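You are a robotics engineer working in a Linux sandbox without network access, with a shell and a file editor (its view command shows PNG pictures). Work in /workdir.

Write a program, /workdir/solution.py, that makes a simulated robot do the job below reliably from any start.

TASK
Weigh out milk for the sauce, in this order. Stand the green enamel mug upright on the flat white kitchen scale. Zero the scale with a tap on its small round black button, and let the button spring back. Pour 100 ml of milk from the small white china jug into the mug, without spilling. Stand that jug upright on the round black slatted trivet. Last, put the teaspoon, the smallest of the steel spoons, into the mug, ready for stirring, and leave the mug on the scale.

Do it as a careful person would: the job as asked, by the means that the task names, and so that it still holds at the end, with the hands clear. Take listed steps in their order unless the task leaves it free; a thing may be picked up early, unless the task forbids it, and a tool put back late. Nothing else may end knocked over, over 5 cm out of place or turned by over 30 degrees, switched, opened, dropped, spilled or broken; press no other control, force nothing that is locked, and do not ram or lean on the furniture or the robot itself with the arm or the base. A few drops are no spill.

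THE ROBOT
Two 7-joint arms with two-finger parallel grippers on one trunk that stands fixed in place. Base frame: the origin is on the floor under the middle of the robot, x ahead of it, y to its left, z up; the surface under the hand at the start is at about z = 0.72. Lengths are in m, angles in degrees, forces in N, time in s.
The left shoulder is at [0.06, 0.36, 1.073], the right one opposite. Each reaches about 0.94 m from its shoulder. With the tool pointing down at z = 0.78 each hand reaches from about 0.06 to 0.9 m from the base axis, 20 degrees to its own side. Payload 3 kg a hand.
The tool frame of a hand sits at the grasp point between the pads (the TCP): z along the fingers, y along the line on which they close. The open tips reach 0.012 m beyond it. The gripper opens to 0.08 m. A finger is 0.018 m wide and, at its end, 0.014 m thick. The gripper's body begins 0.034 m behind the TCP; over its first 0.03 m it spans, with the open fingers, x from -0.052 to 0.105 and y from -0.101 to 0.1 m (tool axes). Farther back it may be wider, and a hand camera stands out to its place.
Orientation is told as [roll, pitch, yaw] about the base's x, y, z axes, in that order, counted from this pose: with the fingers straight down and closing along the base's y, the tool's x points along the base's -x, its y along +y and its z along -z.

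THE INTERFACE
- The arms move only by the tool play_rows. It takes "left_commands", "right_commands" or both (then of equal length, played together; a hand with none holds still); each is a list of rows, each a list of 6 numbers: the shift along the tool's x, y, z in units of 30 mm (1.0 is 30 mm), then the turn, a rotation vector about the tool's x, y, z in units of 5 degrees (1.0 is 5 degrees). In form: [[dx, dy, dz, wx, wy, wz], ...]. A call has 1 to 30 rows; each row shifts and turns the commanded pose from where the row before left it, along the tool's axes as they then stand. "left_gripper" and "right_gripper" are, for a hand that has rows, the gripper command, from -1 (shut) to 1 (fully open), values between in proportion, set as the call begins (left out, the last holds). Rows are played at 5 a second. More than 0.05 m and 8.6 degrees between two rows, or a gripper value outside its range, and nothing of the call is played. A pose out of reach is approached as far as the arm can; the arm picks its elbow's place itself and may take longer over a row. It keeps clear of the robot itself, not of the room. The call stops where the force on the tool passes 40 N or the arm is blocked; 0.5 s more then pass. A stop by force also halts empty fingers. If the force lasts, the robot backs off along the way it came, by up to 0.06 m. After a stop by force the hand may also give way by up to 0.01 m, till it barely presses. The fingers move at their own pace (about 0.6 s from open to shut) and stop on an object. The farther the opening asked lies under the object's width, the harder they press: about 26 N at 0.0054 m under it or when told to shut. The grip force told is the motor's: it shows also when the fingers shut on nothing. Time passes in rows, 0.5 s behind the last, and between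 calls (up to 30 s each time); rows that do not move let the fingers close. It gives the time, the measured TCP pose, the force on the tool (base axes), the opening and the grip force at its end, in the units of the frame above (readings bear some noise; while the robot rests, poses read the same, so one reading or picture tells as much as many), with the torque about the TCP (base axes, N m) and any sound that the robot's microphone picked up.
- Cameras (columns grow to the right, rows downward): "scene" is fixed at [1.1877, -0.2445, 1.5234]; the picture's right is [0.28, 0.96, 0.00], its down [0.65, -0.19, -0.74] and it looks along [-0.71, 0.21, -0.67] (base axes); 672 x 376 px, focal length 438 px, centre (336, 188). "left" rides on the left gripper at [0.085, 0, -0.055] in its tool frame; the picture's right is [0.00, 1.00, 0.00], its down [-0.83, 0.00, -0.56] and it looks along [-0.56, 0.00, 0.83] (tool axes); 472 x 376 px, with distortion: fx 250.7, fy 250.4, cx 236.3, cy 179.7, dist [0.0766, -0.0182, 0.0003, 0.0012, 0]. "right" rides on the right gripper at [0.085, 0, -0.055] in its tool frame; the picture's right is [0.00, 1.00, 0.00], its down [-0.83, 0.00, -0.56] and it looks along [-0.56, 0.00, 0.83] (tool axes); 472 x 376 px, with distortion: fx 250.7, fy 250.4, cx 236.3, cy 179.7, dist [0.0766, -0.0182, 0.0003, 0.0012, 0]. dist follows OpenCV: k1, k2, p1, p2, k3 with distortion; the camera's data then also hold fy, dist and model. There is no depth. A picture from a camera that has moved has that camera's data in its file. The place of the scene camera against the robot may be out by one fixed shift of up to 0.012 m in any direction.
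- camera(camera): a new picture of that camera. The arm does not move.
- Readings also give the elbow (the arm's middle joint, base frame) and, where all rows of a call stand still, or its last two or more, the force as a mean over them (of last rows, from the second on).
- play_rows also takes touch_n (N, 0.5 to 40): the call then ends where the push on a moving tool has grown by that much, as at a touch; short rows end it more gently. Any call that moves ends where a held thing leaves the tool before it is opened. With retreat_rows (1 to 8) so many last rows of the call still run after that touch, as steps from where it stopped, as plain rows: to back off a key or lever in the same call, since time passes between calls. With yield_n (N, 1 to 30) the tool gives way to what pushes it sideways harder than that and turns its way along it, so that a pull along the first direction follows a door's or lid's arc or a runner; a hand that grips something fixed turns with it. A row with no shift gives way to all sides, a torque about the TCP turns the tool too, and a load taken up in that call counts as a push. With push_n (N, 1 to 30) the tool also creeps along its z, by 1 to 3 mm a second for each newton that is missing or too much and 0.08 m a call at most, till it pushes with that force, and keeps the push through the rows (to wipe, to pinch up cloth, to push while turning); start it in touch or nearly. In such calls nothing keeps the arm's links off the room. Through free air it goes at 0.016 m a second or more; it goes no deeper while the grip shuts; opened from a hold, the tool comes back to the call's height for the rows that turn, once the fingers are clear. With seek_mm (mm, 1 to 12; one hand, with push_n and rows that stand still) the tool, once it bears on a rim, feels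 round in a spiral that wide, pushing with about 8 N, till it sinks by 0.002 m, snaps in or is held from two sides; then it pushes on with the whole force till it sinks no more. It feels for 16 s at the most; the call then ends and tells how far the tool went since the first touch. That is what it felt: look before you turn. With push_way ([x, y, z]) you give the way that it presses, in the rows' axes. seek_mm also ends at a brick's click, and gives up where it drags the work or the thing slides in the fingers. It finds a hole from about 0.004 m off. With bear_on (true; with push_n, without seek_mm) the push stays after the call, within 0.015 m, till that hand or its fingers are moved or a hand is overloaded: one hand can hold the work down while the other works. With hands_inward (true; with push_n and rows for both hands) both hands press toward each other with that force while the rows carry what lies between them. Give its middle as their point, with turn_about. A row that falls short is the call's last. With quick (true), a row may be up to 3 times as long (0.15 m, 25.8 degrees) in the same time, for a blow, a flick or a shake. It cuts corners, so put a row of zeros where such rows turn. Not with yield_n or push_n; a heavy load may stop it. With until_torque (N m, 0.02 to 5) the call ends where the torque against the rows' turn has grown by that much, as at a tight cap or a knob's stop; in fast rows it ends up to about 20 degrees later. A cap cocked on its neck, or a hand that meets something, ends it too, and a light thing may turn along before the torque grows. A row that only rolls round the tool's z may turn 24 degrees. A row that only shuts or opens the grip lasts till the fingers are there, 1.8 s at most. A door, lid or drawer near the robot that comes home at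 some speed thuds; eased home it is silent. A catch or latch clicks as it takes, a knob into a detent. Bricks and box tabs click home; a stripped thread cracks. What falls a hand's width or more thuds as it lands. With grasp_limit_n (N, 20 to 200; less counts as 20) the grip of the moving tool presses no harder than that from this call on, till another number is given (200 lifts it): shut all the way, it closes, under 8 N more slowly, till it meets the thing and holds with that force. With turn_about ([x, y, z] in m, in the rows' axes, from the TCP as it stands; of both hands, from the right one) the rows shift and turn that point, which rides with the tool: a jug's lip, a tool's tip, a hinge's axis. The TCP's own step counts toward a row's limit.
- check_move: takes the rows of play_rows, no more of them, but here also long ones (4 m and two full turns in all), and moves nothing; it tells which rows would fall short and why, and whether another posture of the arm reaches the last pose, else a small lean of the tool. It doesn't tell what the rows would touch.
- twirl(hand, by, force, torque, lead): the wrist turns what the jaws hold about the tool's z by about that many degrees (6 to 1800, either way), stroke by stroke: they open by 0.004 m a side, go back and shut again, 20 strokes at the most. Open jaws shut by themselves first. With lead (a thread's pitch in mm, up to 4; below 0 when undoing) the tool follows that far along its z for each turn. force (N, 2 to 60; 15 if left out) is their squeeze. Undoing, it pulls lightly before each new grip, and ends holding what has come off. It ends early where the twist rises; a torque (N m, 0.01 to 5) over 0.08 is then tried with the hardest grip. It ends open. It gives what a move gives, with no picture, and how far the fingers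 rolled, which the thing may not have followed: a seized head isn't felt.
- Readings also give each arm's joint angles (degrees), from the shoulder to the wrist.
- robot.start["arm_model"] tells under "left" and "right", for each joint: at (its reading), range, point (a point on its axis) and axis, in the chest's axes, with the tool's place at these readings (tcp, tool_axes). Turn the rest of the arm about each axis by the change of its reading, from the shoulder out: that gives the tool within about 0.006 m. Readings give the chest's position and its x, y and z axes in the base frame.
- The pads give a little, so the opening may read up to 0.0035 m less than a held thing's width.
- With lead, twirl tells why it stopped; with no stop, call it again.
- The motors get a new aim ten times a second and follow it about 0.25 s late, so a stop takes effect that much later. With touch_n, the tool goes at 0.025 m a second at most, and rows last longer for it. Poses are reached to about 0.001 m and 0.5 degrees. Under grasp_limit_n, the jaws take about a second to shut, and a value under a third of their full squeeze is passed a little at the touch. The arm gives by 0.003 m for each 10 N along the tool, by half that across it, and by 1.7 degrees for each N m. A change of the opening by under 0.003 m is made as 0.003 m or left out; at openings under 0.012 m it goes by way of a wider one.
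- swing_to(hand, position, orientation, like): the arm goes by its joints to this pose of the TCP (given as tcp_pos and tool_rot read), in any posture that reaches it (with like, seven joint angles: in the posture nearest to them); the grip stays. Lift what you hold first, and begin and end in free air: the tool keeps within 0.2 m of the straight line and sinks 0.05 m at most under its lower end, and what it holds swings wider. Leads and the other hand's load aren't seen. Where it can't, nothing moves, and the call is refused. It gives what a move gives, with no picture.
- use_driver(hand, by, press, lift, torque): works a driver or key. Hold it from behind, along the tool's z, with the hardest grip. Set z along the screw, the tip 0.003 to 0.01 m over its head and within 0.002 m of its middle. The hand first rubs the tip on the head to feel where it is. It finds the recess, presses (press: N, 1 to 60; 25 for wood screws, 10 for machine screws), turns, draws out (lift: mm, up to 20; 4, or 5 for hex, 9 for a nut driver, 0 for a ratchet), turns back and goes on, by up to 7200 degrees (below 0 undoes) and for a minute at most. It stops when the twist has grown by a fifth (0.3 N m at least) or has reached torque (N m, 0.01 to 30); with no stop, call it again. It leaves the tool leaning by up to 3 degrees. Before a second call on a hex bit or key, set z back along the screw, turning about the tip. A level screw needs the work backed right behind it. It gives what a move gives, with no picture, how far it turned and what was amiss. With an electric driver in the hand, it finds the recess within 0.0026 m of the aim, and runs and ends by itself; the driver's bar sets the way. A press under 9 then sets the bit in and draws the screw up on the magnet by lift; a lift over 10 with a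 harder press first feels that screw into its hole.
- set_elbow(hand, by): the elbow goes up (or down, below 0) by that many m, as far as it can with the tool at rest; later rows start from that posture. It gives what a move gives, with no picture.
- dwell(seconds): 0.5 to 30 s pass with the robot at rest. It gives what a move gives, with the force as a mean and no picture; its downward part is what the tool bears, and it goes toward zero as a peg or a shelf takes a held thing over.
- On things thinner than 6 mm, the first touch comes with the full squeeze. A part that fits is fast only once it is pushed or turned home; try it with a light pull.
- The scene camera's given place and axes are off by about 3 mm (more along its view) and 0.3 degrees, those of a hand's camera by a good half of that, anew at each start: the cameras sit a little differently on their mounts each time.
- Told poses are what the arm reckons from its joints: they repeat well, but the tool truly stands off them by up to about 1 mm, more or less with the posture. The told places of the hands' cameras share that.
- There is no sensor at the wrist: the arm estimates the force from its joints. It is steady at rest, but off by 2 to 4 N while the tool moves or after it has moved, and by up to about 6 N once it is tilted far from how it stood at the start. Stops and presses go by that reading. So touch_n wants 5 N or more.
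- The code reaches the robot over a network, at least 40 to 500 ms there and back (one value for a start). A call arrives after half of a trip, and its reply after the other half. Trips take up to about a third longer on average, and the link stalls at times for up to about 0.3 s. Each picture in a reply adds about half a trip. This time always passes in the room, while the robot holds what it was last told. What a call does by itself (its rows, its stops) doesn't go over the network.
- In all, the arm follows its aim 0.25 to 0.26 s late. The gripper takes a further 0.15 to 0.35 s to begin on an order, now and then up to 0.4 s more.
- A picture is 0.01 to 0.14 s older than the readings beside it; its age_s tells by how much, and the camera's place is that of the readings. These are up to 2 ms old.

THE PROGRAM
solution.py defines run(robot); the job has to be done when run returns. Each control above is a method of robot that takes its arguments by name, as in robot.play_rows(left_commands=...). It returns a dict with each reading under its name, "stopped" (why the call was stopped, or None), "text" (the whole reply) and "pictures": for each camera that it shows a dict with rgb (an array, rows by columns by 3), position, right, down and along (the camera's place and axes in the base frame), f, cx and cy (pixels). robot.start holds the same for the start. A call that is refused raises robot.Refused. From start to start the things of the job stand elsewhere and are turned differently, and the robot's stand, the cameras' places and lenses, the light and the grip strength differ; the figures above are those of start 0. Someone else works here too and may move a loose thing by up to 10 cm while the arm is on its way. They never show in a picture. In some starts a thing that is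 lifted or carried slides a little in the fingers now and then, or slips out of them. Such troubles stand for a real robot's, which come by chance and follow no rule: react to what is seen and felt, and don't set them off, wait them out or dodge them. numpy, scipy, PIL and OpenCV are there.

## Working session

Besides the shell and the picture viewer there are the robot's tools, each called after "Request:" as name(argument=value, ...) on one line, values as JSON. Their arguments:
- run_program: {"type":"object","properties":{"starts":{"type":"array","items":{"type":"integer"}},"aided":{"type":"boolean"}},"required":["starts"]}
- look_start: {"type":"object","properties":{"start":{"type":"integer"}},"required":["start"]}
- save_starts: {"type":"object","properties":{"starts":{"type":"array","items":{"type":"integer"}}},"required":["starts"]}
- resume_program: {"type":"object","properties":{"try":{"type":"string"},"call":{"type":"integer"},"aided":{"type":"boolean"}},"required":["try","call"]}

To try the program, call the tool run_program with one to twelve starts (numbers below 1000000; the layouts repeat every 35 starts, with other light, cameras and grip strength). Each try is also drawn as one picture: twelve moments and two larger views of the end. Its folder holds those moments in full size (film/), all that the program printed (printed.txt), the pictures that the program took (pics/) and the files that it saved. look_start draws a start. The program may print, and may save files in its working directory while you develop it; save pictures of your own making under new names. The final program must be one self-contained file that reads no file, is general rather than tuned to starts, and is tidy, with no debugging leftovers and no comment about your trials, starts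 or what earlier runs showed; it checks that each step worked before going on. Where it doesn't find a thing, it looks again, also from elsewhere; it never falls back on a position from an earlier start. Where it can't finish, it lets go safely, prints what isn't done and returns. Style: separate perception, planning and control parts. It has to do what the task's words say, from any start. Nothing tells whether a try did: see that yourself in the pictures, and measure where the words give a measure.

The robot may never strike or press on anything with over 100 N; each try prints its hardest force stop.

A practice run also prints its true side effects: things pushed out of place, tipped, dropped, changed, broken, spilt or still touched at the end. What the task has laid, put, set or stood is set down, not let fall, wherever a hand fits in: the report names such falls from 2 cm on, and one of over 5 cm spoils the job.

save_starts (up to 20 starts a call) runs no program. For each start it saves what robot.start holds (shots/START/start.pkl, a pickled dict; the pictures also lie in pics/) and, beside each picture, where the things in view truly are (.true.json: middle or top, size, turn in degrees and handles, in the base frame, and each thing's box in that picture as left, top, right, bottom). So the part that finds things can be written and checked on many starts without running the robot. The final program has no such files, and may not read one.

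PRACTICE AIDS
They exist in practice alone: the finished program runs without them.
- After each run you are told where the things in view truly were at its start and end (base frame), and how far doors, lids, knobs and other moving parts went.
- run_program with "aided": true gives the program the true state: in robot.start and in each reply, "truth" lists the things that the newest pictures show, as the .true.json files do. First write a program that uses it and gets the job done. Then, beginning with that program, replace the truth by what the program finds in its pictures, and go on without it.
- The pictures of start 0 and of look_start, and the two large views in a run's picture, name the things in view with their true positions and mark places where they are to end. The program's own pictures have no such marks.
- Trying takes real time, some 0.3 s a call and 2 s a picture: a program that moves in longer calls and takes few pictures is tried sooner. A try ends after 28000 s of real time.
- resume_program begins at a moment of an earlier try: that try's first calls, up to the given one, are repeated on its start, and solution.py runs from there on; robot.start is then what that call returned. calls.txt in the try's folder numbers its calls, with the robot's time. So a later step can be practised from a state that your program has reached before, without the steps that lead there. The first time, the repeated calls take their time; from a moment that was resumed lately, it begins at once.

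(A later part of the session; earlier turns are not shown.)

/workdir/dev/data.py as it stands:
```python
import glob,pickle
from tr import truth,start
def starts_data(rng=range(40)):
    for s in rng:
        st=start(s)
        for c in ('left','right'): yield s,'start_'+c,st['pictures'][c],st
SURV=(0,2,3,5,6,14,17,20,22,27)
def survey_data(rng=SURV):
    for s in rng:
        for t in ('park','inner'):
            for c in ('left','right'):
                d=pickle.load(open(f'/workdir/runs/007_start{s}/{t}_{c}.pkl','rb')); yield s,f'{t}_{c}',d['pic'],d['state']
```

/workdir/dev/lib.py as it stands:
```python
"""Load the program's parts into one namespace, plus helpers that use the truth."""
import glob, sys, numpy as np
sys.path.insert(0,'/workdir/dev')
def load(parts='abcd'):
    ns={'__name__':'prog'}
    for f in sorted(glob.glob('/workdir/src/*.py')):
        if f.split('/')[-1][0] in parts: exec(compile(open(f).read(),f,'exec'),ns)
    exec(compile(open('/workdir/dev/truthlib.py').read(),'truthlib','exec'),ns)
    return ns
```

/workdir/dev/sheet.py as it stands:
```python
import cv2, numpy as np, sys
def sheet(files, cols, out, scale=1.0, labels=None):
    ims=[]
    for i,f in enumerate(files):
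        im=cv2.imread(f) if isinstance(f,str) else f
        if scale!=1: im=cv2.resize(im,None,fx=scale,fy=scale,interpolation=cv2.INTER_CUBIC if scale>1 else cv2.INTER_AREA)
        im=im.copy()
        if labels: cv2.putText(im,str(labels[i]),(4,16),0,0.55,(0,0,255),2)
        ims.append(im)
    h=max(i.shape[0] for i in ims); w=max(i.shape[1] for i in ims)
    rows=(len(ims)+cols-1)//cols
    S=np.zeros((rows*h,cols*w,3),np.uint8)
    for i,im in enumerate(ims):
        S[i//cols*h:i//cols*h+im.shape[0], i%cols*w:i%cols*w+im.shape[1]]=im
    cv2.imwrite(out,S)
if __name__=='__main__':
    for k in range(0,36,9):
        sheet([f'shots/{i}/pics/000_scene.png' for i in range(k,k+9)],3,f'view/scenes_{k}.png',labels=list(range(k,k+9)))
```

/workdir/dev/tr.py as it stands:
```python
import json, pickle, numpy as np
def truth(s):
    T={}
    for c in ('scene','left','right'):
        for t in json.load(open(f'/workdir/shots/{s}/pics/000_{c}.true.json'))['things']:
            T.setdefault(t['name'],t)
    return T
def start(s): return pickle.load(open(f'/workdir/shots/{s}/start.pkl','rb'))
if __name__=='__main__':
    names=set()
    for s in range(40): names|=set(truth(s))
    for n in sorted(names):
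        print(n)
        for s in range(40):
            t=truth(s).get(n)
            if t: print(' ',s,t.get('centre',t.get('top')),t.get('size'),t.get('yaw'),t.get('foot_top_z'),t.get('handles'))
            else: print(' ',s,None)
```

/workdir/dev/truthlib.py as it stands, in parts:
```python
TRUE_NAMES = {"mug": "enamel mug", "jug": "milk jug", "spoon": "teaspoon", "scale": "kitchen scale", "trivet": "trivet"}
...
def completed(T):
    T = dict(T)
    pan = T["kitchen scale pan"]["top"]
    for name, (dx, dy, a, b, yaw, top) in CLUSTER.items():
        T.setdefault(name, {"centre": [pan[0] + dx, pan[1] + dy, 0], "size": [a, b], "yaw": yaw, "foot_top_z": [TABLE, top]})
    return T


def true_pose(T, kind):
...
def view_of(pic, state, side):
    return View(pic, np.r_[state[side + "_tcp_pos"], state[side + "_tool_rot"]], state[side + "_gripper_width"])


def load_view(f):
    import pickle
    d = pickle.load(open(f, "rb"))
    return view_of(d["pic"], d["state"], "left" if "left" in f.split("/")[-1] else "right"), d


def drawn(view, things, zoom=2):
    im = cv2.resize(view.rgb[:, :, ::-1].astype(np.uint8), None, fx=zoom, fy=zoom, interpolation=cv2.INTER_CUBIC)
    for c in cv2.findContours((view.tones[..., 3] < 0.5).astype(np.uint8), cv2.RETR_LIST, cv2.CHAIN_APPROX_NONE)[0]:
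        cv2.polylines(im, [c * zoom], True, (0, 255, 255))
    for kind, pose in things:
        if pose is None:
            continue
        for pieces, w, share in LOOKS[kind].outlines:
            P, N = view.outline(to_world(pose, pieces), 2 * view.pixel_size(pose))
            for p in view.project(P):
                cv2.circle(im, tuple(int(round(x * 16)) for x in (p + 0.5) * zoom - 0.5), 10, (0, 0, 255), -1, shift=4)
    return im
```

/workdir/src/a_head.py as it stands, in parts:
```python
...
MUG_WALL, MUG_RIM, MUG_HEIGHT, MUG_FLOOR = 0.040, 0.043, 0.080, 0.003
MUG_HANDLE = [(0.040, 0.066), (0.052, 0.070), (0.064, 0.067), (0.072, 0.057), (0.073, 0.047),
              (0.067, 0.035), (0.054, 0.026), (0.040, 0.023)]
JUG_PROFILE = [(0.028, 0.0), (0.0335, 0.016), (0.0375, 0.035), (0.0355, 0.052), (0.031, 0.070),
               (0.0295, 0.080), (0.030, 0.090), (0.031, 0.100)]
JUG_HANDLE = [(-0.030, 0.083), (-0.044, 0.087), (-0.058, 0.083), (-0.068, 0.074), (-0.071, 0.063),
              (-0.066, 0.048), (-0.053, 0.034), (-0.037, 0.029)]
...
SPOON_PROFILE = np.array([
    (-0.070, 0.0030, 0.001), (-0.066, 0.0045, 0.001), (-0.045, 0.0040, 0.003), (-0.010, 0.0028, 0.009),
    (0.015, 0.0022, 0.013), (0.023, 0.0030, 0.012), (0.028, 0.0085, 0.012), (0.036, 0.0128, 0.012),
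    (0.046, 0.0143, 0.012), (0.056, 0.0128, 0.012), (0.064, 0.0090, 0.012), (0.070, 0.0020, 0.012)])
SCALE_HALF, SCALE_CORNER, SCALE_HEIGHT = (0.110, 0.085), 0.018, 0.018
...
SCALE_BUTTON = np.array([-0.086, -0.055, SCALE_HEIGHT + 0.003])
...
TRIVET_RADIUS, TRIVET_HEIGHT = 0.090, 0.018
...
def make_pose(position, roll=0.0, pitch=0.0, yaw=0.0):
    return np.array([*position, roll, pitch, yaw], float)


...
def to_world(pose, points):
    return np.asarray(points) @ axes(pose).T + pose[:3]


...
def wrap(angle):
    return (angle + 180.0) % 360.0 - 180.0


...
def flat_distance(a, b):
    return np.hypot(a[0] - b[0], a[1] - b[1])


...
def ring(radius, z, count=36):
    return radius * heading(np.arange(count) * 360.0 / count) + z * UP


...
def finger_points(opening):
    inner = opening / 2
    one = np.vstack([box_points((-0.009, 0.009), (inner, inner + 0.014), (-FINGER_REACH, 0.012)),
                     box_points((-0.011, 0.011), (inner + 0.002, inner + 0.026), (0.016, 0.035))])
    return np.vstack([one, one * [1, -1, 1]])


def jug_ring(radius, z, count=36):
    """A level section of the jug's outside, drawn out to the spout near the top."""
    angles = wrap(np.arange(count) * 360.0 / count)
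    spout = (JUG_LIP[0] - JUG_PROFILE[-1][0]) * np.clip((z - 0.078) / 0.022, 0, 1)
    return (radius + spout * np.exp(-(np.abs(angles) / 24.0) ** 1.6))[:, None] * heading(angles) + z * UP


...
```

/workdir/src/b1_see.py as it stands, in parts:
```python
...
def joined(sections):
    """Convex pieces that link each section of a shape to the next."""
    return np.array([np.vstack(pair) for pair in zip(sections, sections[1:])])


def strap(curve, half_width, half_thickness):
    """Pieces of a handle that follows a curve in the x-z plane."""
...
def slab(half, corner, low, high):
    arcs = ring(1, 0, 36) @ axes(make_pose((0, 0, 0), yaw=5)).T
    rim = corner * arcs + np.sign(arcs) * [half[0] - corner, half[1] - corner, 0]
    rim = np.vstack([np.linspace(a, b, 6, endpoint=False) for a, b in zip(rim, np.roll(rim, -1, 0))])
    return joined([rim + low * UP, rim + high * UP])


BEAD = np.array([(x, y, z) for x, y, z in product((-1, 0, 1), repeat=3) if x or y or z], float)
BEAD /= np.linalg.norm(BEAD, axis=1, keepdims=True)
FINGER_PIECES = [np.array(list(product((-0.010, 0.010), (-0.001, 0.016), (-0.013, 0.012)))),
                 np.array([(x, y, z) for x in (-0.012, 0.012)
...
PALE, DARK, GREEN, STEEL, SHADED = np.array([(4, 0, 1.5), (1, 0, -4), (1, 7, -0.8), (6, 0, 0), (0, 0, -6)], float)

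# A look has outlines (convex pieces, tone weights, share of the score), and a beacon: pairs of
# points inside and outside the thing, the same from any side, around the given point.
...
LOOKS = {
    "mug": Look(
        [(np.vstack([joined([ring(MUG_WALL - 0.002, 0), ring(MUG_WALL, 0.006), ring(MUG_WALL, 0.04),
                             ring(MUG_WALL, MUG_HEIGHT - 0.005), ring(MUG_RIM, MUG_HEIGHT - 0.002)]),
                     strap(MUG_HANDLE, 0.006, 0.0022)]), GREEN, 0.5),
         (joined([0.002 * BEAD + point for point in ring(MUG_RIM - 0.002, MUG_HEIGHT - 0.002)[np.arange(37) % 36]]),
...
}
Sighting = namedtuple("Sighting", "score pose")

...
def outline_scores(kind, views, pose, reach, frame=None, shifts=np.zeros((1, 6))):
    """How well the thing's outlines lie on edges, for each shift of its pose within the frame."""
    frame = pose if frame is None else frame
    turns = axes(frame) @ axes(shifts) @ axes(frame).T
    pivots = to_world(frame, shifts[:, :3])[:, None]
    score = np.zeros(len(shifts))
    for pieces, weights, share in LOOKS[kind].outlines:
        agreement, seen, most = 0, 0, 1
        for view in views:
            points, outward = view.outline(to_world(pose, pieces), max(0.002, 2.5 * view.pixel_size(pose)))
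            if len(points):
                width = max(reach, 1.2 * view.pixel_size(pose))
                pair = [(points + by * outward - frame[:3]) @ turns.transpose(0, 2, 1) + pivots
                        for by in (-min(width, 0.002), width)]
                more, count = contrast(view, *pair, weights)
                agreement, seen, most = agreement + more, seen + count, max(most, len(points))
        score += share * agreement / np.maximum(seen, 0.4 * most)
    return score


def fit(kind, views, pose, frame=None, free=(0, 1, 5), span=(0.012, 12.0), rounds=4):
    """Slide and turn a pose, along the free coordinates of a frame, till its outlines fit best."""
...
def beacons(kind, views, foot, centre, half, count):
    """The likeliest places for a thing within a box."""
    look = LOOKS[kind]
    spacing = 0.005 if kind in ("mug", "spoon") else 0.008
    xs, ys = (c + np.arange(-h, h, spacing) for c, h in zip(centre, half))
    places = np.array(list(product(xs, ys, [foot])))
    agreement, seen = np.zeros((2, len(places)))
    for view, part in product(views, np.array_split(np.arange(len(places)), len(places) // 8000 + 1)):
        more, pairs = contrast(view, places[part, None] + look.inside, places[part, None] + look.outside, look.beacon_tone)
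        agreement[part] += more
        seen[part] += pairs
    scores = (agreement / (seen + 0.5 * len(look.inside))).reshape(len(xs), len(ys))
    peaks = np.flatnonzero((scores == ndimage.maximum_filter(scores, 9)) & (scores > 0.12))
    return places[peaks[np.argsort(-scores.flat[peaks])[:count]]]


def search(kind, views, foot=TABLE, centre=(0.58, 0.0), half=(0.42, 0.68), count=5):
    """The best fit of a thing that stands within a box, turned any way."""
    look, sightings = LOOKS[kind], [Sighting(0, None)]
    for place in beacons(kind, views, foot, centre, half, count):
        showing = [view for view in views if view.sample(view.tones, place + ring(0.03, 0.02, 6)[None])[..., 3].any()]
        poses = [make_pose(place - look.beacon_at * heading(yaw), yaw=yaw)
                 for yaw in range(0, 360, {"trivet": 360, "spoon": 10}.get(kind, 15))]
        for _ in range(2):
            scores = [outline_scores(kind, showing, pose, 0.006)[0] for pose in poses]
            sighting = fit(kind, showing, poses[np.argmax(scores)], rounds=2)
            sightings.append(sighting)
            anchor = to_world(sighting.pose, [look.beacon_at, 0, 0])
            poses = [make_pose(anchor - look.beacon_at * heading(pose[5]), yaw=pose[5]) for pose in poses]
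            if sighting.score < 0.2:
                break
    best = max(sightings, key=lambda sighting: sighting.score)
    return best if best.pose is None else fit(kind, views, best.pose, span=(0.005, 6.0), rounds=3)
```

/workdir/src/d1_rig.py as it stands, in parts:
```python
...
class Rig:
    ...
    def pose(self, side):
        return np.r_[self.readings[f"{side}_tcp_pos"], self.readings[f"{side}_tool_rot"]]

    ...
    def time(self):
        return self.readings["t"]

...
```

View /workdir/view/a.png

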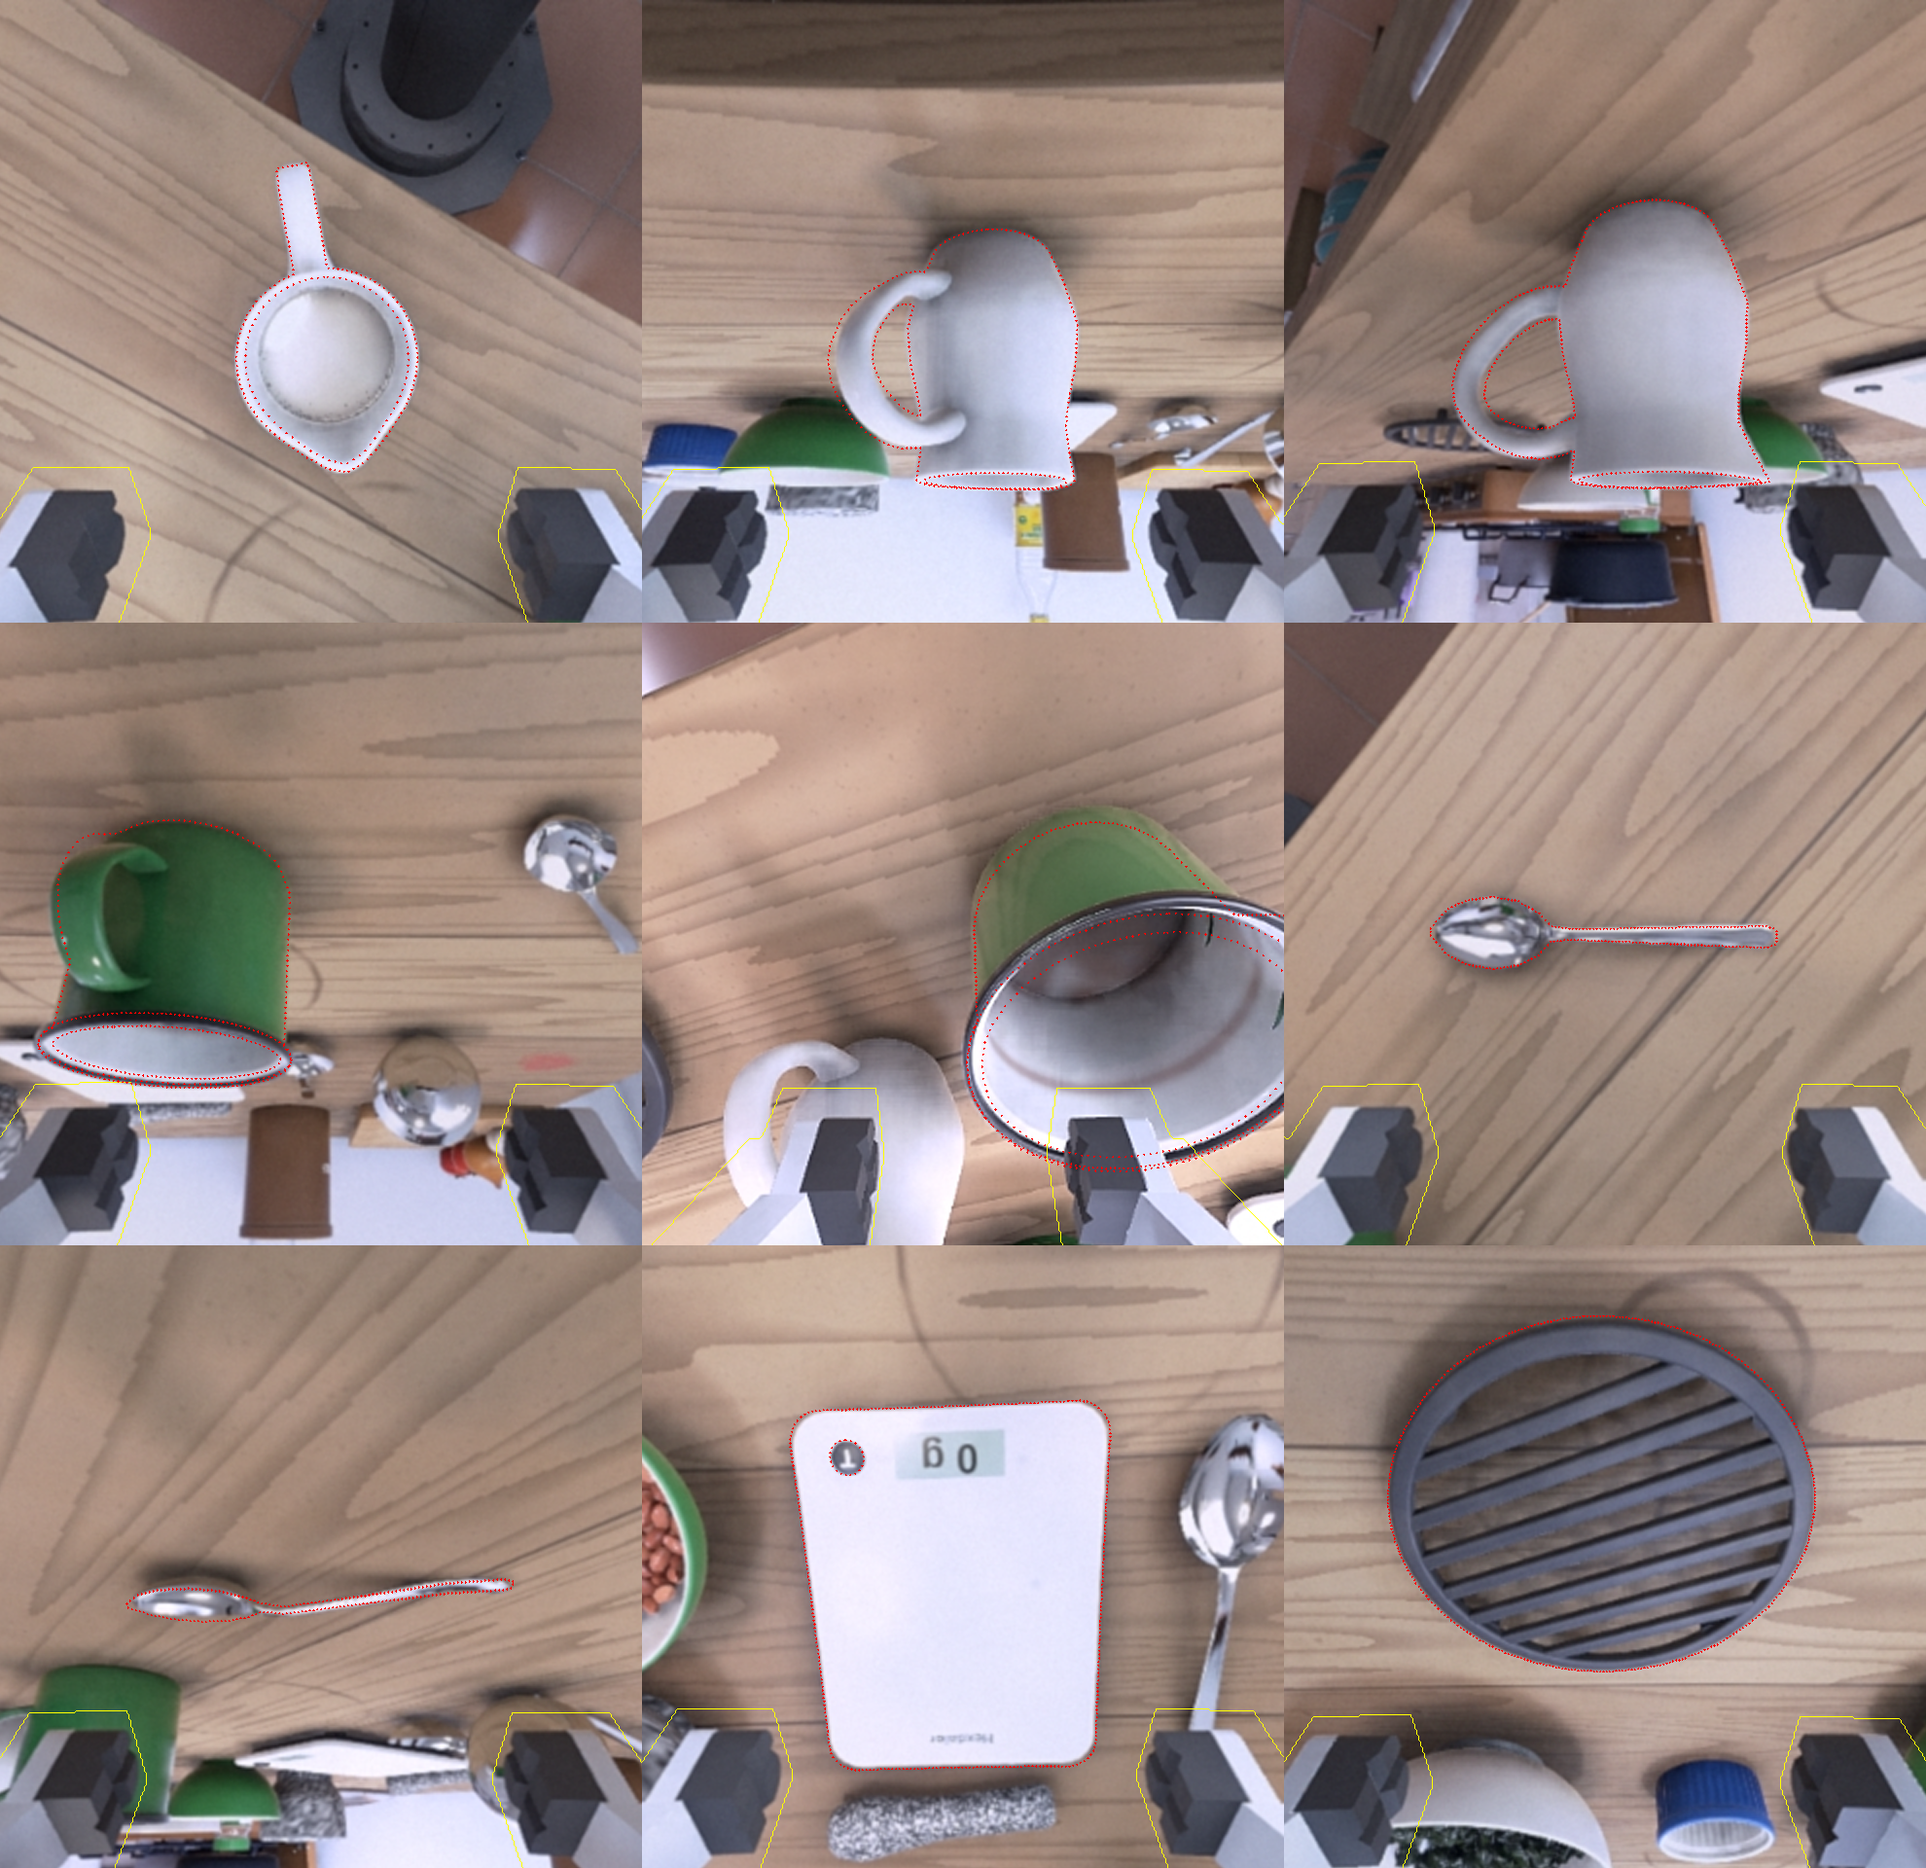

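```bash
cd /workdir && python - <<'EOF'
s=open('src/b1_see.py').read()
a=s.index('# A look has outlines'); b=s.index('Sighting = namedtuple')
s=s[:a]+'''# An outline is that of some convex pieces, with the tone step across it, how deep inside that tone
# is probed, and its share of the score. A beacon has pairs of points in and around a thing that
# serve from any side, about the point at x.
Outline = namedtuple("Outline", "pieces tone depth share")
Beacon = namedtuple("Beacon", "x inside outside tone")
OUTLINES = {
    "mug": [Outline(np.vstack([joined([ring(MUG_WALL - 0.002, 0), ring(MUG_WALL, 0.006), ring(MUG_WALL, 0.04),
                                       ring(MUG_WALL, MUG_HEIGHT - 0.005), ring(MUG_RIM, MUG_HEIGHT - 0.002)]),
                               strap(MUG_HANDLE, 0.006, 0.0022)]), GREEN, 0.0018, 0.5),
            Outline(hoop(0.0412, 0.0785, 0.0014), DARK, 0.0014, 0.5)],
    "jug": [Outline(np.vstack([joined([jug_ring(radius, z) for radius, z in JUG_PROFILE]),
                               strap(JUG_HANDLE, 0.006, 0.0045)]), PALE, 0.002, 0.85),
            Outline(jug_ring(JUG_PROFILE[-1][0] - 0.003, 0.1)[None], SHADED, 0.002, 0.15)],
    "spoon": [Outline(joined([ring(1, 0, 8)[:, [2, 0, 1]] * [0, half, 0.001] + [x, 0, z]
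                              for x, half, z in SPOON_PROFILE]), STEEL, 0.002, 1.0)],
    "scale": [Outline(slab(SCALE_HALF, SCALE_CORNER, 0.004, SCALE_HEIGHT), PALE, 0.004, 0.7),
              Outline((SCALE_BUTTON + ring(0.009, -0.0005))[None], DARK, 0.002, 0.3)],
    "trivet": [Outline(joined([ring(TRIVET_RADIUS, z, 72) for z in (TRIVET_HEIGHT - 0.006, TRIVET_HEIGHT)]),
                       DARK, 0.004, 1.0)],
}
BEACONS = {
    "mug": Beacon(0, np.tile(ring(0.041, 0.078, 16), (2, 1)),
                  np.vstack([ring(0.034, 0.078, 16), ring(0.048, 0.078, 16)]), DARK),
    "jug": Beacon(0, np.vstack([ring(0.026, z, 10) for z in (0.02, 0.05, 0.09)]),
                  np.vstack([ring(0.056, z, 10) for z in (0.0, 0.05, 0.11)]), PALE),
    "spoon": Beacon(0.046, np.vstack([ring(0.004, 0.01, 8), ring(0.009, 0.01, 16)]), ring(0.029, 0.005, 24), STEEL),
    "scale": Beacon(0, np.vstack([ring(0.035, 0.018, 8), ring(0.072, 0.018, 16)]), ring(0.135, 0.0, 24), PALE),
    "trivet": Beacon(0, ring(0.084, 0.016, 24), ring(0.105, 0.0, 24), DARK),
}
'''+s[b:]
s=s.replace('''BEAD = np.array([(x, y, z) for x, y, z in product((-1, 0, 1), repeat=3) if x or y or z], float)
BEAD /= np.linalg.norm(BEAD, axis=1, keepdims=True)
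''','''def hoop(radius, z, thickness):
    section = thickness * ring(1, 0, 12)[:, [0, 2, 1]] + [radius, 0, z]
    return joined([to_world(make_pose((0, 0, 0), yaw=yaw), section) for yaw in range(0, 361, 10)])


''')
s=s.replace("for pieces, weights, share in LOOKS[kind].outlines:","for pieces, weights, depth, share in OUTLINES[kind]:")
s=s.replace("(-min(width, 0.002), width)","(-min(width, depth), width)")
s=s.replace("    look = LOOKS[kind]\n","    beacon = BEACONS[kind]\n").replace("look, sightings = LOOKS[kind],","beacon, sightings = BEACONS[kind],")
s=s.replace("look.beacon_at","beacon.x").replace("look.beacon_tone","beacon.tone").replace("look.","beacon.")
s=s.replace("(-0.001, 0.016), (-0.013, 0.012)","(0, 0.015), (-0.011, 0.012)").replace("(-0.010, 0.010)","(-0.009, 0.009)")
open('src/b1_see.py','w').write(s)
s=open('dev/truthlib.py').read().replace("for pieces, w, share in LOOKS[kind].outlines:","for pieces, *_ in OUTLINES[kind]:")
open('dev/truthlib.py','w').write(s)
EOF
cat > dev/t_shape.py <<'EOF'
from lib import load
ns=load('abc'); globals().update(ns)
from data import *
np.set_printoptions(precision=4,suppress=True,linewidth=220)
def cases(fs,kind):
    out=[]
    for f in fs:
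        v,d=load_view(f'/workdir/runs/{f}.pkl'); T={t['name']:t for t in d['truth']}
        if kind=='scale': T=completed(T)
        out.append((v,true_pose(T,kind)))
    return out
C=cases(['003_start0/mug0_left','003_start0/mug1_left','003_start0/pose_left','004_start9/m0_left','004_start9/m5_left','007_start3/inner_left','007_start20/inner_left','007_start6/park_left'],'mug')
O=OUTLINES['mug']; body=O[0]
for r,z,t in [(0.0412,0.0785,0.0014),(0.0402,0.0785,0.0014),(0.0422,0.0785,0.0014),(0.0412,0.0775,0.0014),(0.0412,0.0795,0.0014),(0.0412,0.0785,0.0018),(0.0412,0.0785,0.001)]:
    O[1]=Outline(hoop(r,z,t),DARK,t,0.5)
    R=[fit('mug',[v],p,span=(0.004,4),rounds=3) for v,p in C]
    print(r,z,t,np.array([x.score for x in R]),np.mean([x.score for x in R]).round(3),np.array([flat_distance(x.pose,p) for x,(v,p) in zip(R,C)]))
C=cases(['003_start0/tri0_right','003_start0/tri1_right','007_start3/inner_right','007_start6/inner_right','007_start6/park_right'],'trivet')
for r in (0.09,0.089,0.088,0.087):
    OUTLINES['trivet'][0]=Outline(joined([ring(r, z, 72) for z in (0.012,0.018)]),DARK,0.004,1)
    R=[fit('trivet',[v],p,span=(0.004,4),rounds=3) for v,p in C]
    print(r,np.array([x.score for x in R]),np.mean([x.score for x in R]).round(3),np.array([flat_distance(x.pose,p) for x,(v,p) in zip(R,C)]))
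EOF
cd dev; python t_shape.py
```

```text
0.0412 0.0785 0.0014 [0.1977 0.6077 0.3276 0.2986 0.2476 0.2402 0.2279 0.2715] 0.302 [0.001  0.0017 0.0021 0.005  0.0003 0.0046 0.0035 0.0018]
0.0402 0.0785 0.0014 [0.1649 0.4576 0.3581 0.244  0.2676 0.2699 0.3379 0.2944] 0.299 [0.003  0.0031 0.0027 0.0055 0.0015 0.0047 0.0039 0.0027]
0.0422 0.0785 0.0014 [0.4939 0.666  0.5072 0.5998 0.5789 0.1901 0.4394 0.3932] 0.484 [0.0014 0.0011 0.0026 0.0022 0.0022 0.0031 0.0008 0.0024]
0.0412 0.0775 0.0014 [0.1235 0.543  0.3377 0.2702 0.2013 0.2395 0.2443 0.2625] 0.278 [0.0047 0.0021 0.0026 0.0026 0.0013 0.0049 0.0038 0.0026]
0.0412 0.0795 0.0014 [0.31   0.5516 0.3132 0.3412 0.4768 0.2368 0.2163 0.2883] 0.342 [0.0012 0.0053 0.0016 0.0046 0.0016 0.0044 0.0031 0.0012]
0.0412 0.0785 0.0018 [0.1517 0.5674 0.3154 0.3136 0.2459 0.2338 0.2325 0.2583] 0.29 [0.0013 0.001  0.0024 0.0056 0.     0.0049 0.0037 0.002 ]
0.0412 0.0785 0.001 [0.1816 0.5407 0.3294 0.3365 0.2391 0.2363 0.2329 0.293 ] 0.299 [0.0007 0.0005 0.002  0.0049 0.0006 0.0045 0.0032 0.0018]
0.09 [0.8613 0.7669 0.8564 0.7893 0.7759] 0.81 [0.0019 0.0025 0.0016 0.001  0.0039]
0.089 [0.8046 0.7218 0.7735 0.7678 0.747 ] 0.763 [0.002  0.0033 0.0023 0.0011 0.0051]
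0.088 [0.6275 0.6008 0.6794 0.6452 0.7146] 0.654 [0.0071 0.004  0.0059 0.0008 0.0064]
0.087 [0.6979 0.5262 0.7147 0.5613 0.6895] 0.638 [0.0062 0.0052 0.006  0.0042 0.0076]
```

```bash
cd /workdir/dev && cat > t_shape2.py <<'EOF'
exec(open('t_shape.py').read().split("O=OUTLINES")[0])
C+=cases(['003_start0/mug2_left','007_start22/inner_left','007_start14/inner_left','007_start2/inner_left','007_start5/inner_right'],'mug')
def build(x):
    r,z,t,wall,foot,hw,ht,hx,hz,sx,sz=x
    H=np.array(MUG_HANDLE); H=(H-[0.04,0.047])*[1+sx*30,1+sz*30]+[0.04+hx,0.047+hz]
    OUTLINES['mug'][0]=Outline(np.vstack([joined([ring(foot,0),ring(wall,0.006),ring(wall,0.04),ring(wall,z-0.003),ring(r+t*.7,z)]),strap(H,hw,ht)]),GREEN,0.0018,0.5)
    OUTLINES['mug'][1]=Outline(hoop(r,z,t),DARK,t,0.5)
x=np.array([0.0425,0.079,0.0014,0.04,0.038,0.006,0.0022,0,0,0,0])
poses=[p for v,p in C]
def ev(x):
    build(x); return np.mean([outline_scores('mug',[v],p,0.0012)[0] for (v,_),p in zip(C,poses)])
for it in range(5):
    build(x); R=[fit('mug',[v],p,span=(0.004,5),rounds=3) for v,p in C]; poses=[r.pose for r in R]
    print(x,np.array([r.score for r in R]).round(2),np.array([flat_distance(r.pose,p)*1000 for r,(v,p) in zip(R,C)]).round(1),np.array([wrap(r.pose[5]-p[5]) for r,(v,p) in zip(R,C)]).round(),flush=True)
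    b=ev(x)
    for i in range(len(x)):
        for d in (0.0008,-0.0008,0.0003,-0.0003):
            y=x.copy(); y[i]+=d; e=ev(y)
            if e>b+1e-4: b,x=e,y
C=cases(['003_start0/tri0_right','003_start0/tri1_right','007_start3/inner_right','007_start6/inner_right','007_start6/park_right'],'trivet')
for r,lo in product((0.09,0.091,0.092),(0.008,0.012)):
    OUTLINES['trivet'][0]=Outline(joined([ring(r, z, 72) for z in (lo,0.018)]),DARK,0.004,1)
    R=[fit('trivet',[v],p,span=(0.004,4),rounds=3) for v,p in C]
    print(r,lo,np.array([x.score for x in R]),np.mean([x.score for x in R]).round(3),np.array([flat_distance(x.pose,p) for x,(v,p) in zip(R,C)]))
EOF
timeout 550 python t_shape2.py
```

```text
[0.0425 0.079  0.0014 0.04   0.038  0.006  0.0022 0.     0.     0.     0.    ] [0.6  0.68 0.63 0.71 0.64 0.37 0.53 0.49 0.69 0.42 0.48 0.16 0.03] [1.5 1.8 2.8 2.2 1.6 3.3 1.  3.  2.7 3.6 1.8 1.2 2.1] [-1. -3. -1. -2. -1.  2. -3.  1.  3. -0.  1. -0. -0.]
[ 0.0433  0.0793  0.0014  0.0397  0.0375  0.0055  0.0014 -0.0003  0.      0.      0.    ] [0.61 0.72 0.68 0.75 0.7  0.55 0.58 0.62 0.73 0.58 0.57 0.32 0.03] [1.6 1.8 2.7 2.5 1.9 3.5 0.9 3.2 3.2 3.7 1.8 1.8 2.6] [-0. -3. -2. -1. -1.  1. -3.  1.  5.  0.  0.  0.  0.]
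[ 0.0433  0.0793  0.0014  0.04    0.037   0.0055  0.0011 -0.0006  0.      0.      0.    ] [0.61 0.72 0.68 0.75 0.7  0.55 0.58 0.62 0.74 0.58 0.57 0.33 0.03] [1.6 1.9 2.7 2.5 2.  3.5 0.9 3.3 3.2 3.7 1.8 1.8 3.1] [-0. -3. -2. -1. -1.  1. -3.  0.  5.  0.  1.  0. -0.]
[ 0.0433  0.0793  0.0014  0.04    0.0365  0.0066  0.0006 -0.0006  0.      0.      0.    ] [0.61 0.73 0.67 0.75 0.69 0.55 0.59 0.62 0.74 0.58 0.58 0.33 0.03] [1.6 2.  2.6 2.5 1.9 3.5 0.9 3.2 3.3 3.7 1.8 1.8 3.6] [-1. -3. -1. -2. -1.  2. -3.  1.  5.  0.  1. -0. -0.]
[ 0.0433  0.0793  0.0014  0.04    0.0362  0.0066  0.0006 -0.0006  0.      0.      0.    ] [0.61 0.73 0.67 0.75 0.69 0.55 0.59 0.61 0.74 0.58 0.58 0.33 0.03] [1.6 2.1 2.6 2.5 1.9 3.5 0.9 3.2 3.3 3.7 1.8 1.8 3.8] [-1. -3. -1. -2. -1.  2. -3.  1.  5.  0.  1. -0. -0.]
0.09 0.008 [0.8613 0.7424 0.8594 0.7874 0.7669] 0.803 [0.0019 0.0021 0.0009 0.0009 0.003 ]
0.09 0.012 [0.8613 0.7669 0.8564 0.7893 0.7759] 0.81 [0.0019 0.0025 0.0016 0.001  0.0039]
0.091 0.008 [0.8547 0.7273 0.855  0.7086 0.7359] 0.776 [0.0019 0.0046 0.0011 0.001  0.0026]
0.091 0.012 [0.8547 0.7651 0.8668 0.7171 0.7583] 0.792 [0.0019 0.0018 0.0008 0.001  0.0032]
0.092 0.008 [0.6009 0.6541 0.7995 0.5961 0.6707] 0.664 [0.0025 0.0054 0.0013 0.0029 0.0057]
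0.092 0.012 [0.6009 0.6684 0.8414 0.5965 0.6804] 0.677 [0.0025 0.0057 0.0003 0.0028 0.0034]
```

```bash
cd /workdir && python - <<'EOF'
s=open('src/b1_see.py').read()
s=s.replace('''joined([ring(MUG_WALL - 0.002, 0), ring(MUG_WALL, 0.006), ring(MUG_WALL, 0.04),
                                       ring(MUG_WALL, MUG_HEIGHT - 0.005), ring(MUG_RIM, MUG_HEIGHT - 0.002)]),
                               strap(MUG_HANDLE, 0.006, 0.0022)]), GREEN''','''joined([ring(MUG_WALL - 0.003, 0), ring(MUG_WALL, 0.006), ring(MUG_WALL, 0.04),
                                       ring(MUG_WALL, MUG_HEIGHT - 0.004), ring(MUG_RIM + 0.001, MUG_HEIGHT - 0.001)]),
                               strap(MUG_HANDLE, 0.006, 0.0012)]), GREEN''')
s=s.replace("hoop(0.0412, 0.0785, 0.0014)","hoop(MUG_RIM, MUG_HEIGHT - 0.0007, 0.0014)")
s=s.replace('''np.tile(ring(0.041, 0.078, 16), (2, 1)),
                  np.vstack([ring(0.034, 0.078, 16), ring(0.048, 0.078, 16)]), DARK)''','''np.tile(ring(MUG_RIM, MUG_HEIGHT, 16), (2, 1)),
                  np.vstack([ring(MUG_RIM + by, MUG_HEIGHT, 16) for by in (-0.006, 0.006)]), DARK)''')
open('src/b1_see.py','w').write(s)
EOF
cat > dev/t_search.py <<'EOF'
import sys,time
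from lib import load
ns=load('abc'); globals().update(ns)
from data import *
np.set_printoptions(precision=4,suppress=True,linewidth=220)
mode=sys.argv[1]
for s in map(int,sys.argv[2:]):
    T=completed(truth(s)); V={}
    for _,tag,pic,st in list(starts_data([s]))+(list(survey_data([s])) if s in SURV else []): V[tag]=view_of(pic,st,tag.split('_')[1])
    views=[v for t,v in V.items() if t[0] in mode]
    out=[]
    for kind in TRUE_NAMES:
        t0=time.time(); p=true_pose(T,kind); r=search(kind,views); dt=time.time()-t0
        if r.pose is None: out.append(f'{kind} NONE'); continue
        e=flat_distance(r.pose,p)*1000; a=0 if kind=='trivet' else wrap(r.pose[5]-p[5])
        bad=e>8 or abs(a)>12
        out.append(f'{kind} {r.score:.2f} {e:4.1f} {a:4.0f}'+(f' BAD(true {fit(kind,views,p).score:.2f})' if bad else '')+f' {dt:.0f}s')
    print(s,' | '.join(out),flush=True)
EOF
cd dev; export OMP_NUM_THREADS=1 OPENBLAS_NUM_THREADS=1; (timeout 550 python t_search.py spi 0 2 3 5 6 14 17 20 22 27 > /tmp/p1.txt &  timeout 550 python t_search.py p 0 2 3 5 6 14 17 20 22 27 > /tmp/p2.txt; wait); cat /tmp/p1.txt /tmp/p2.txt
```

```text
0 mug 0.46  1.4   -1 3s | jug 0.73  1.2    1 2s | spoon 0.78  1.3    1 2s | scale 0.82  1.0   -1 1s | trivet 0.76  2.6    0 1s
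2 mug 0.28 862.9   92 BAD(true 0.32) 2s | jug 0.78  0.2   -1 2s | spoon 0.66  1.9   -0 2s | scale 0.80  1.8   -0 1s | trivet 0.68  2.4    0 1s
3 mug 0.23 323.9  115 BAD(true 0.45) 2s | jug 0.66  1.7    1 1s | spoon 0.77 1007.4 -110 BAD(true 0.72) 2s | scale 0.35 21.9  168 BAD(true 0.71) 1s | trivet 0.82  2.4    0 1s
5 mug 0.20 228.5  -48 BAD(true 0.43) 2s | jug 0.67  2.2   -0 2s | spoon 0.78  2.2    0 2s | scale 0.86  1.6   -0 2s | trivet 0.71  3.7    0 1s
6 mug 0.23 892.7  -22 BAD(true 0.44) 2s | jug 0.74  1.7   -0 2s | spoon 0.54 484.9  -74 BAD(true 0.79) 2s | scale 0.88  1.2   -0 2s | trivet 0.56  1.5    0 1s
14 mug 0.54  1.7    1 2s | jug 0.73  0.6   -0 2s | spoon 0.84  2.5    0 2s | scale 0.78  1.4    0 2s | trivet 0.72  1.7    0 1s
17 mug 0.32  3.6   -1 2s | jug 0.75  2.0    0 2s | spoon 0.74  4.9   -1 2s | scale 0.79  3.5   -0 1s | trivet 0.73  1.9    0 1s
20 mug 0.47  0.5   -1 2s | jug 0.49  1.5    2 2s | spoon 0.70  2.0    1 2s | scale 0.80  0.6   -1 1s | trivet 0.68  1.2    0 1s
22 mug 0.19 187.6  -96 BAD(true 0.55) 2s | jug 0.79  2.3    0 2s | spoon 0.81  3.6    0 2s | scale 0.88  4.1   -1 1s | trivet 0.74  1.8    0 1s
27 mug 0.38  1.2    2 3s | jug 0.72  0.9   -1 1s | spoon 0.76  0.4    2 2s | scale 0.82  3.0   -1 1s | trivet 0.86  1.9    0 1s
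0 mug 0.49  1.5    0 1s | jug 0.67  1.5    2 1s | spoon 0.76  0.9    0 1s | scale 0.79  1.8   -1 1s | trivet 0.66  4.0    0 0s
2 mug 0.27 787.0 -155 BAD(true 0.34) 1s | jug 0.70  0.5    1 1s | spoon 0.87 1077.9  -81 BAD(true 0.63) 1s | scale 0.75  2.9   -1 1s | trivet 0.70  3.0    0 0s
3 mug 0.41  2.8    1 1s | jug 0.56  1.9    3 1s | spoon 0.77 1007.4 -110 BAD(true 0.52) 1s | scale 0.39 30.4   -3 BAD(true 0.66) 1s | trivet 0.77  2.3    0 0s
5 mug 0.22 679.2  -41 BAD(true 0.39) 1s | jug 0.64  3.7    1 1s | spoon 0.83 1103.7  180 BAD(true 0.74) 1s | scale 0.80  4.0   -1 1s | trivet 0.65  5.6    0 0s
6 mug 0.25 850.4  143 BAD(true 0.45) 1s | jug 0.65  1.7    1 1s | spoon 0.90 1289.2   19 BAD(true 0.84) 1s | scale 0.80  0.8   -0 1s | trivet 0.57  4.5    0 0s
14 mug 0.57  1.7   -0 1s | jug 0.68  2.2   -1 1s | spoon 0.90 1106.5 -129 BAD(true 0.85) 1s | scale 0.82  2.4   -0 1s | trivet 0.69  2.4    0 0s
17 mug 0.37  8.0  164 BAD(true 0.35) 1s | jug 0.69  2.9    1 1s | spoon 0.81  4.2   -0 1s | scale 0.74  4.0   -0 1s | trivet 0.75  0.6    0 0s
20 mug 0.51  3.2  103 BAD(true 0.55) 1s | jug 0.24 866.8  -67 BAD(true 0.49) 1s | spoon 0.69  0.9   -1 1s | scale 0.51 19.9  176 BAD(true 0.80) 1s | trivet 0.58  2.0    0 0s
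22 mug 0.30 716.5  -52 BAD(true 0.52) 1s | jug 0.68  3.0    1 1s | spoon 0.84  3.1   -0 1s | scale 0.35 479.7  178 BAD(true 0.83) 1s | trivet 0.68  3.1    0 0s
27 mug 0.48  1.2    2 1s | jug 0.66  0.5   -1 1s | spoon 0.90 1185.0  -41 BAD(true 0.79) 1s | scale 0.80  4.5   -2 1s | trivet 0.83  0.8    0 0s
```

```bash
cd /workdir/dev && cat > t_show.py <<'EOF'
import sys,time
from lib import load
ns=load('abc'); globals().update(ns)
from data import *
from sheet import sheet
np.set_printoptions(precision=3,suppress=True,linewidth=220)
ims=[]
for a in sys.argv[1:]:
    s,mode,kind=a.split(','); s=int(s)
    V={tag:view_of(pic,st,tag.split('_')[1]) for _,tag,pic,st in list(starts_data([s]))+(list(survey_data([s])) if s in SURV else []) if tag[0] in mode}
    r=search(kind,list(V.values())); print(a,r)
    ims+=[drawn(v,[(kind,r.pose)],1) for v in V.values()]
sheet(ims,4,'/workdir/view/a.png')
EOF
python t_show.py 6,p,spoon 14,p,spoon 6,spi,spoon 3,p,spoon
```

```text
6,p,spoon Sighting(score=np.float64(0.8976563397319801), pose=array([ 0.834, -0.615,  0.72 ,  0.   , -0.   , 92.82 ]))
14,p,spoon Sighting(score=np.float64(0.8978779697545201), pose=array([ 0.829, -0.603,  0.72 ,  0.   , -0.   , 94.175]))
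6,spi,spoon Sighting(score=np.float64(0.5438208538628119), pose=array([ 0.75 ,  0.455,  0.72 ,  0.   , -0.   ,  0.322]))
3,p,spoon Sighting(score=np.float64(0.7652405806601519), pose=array([ 0.379, -0.708,  0.72 ,  0.   , -0.   , 77.654]))
```

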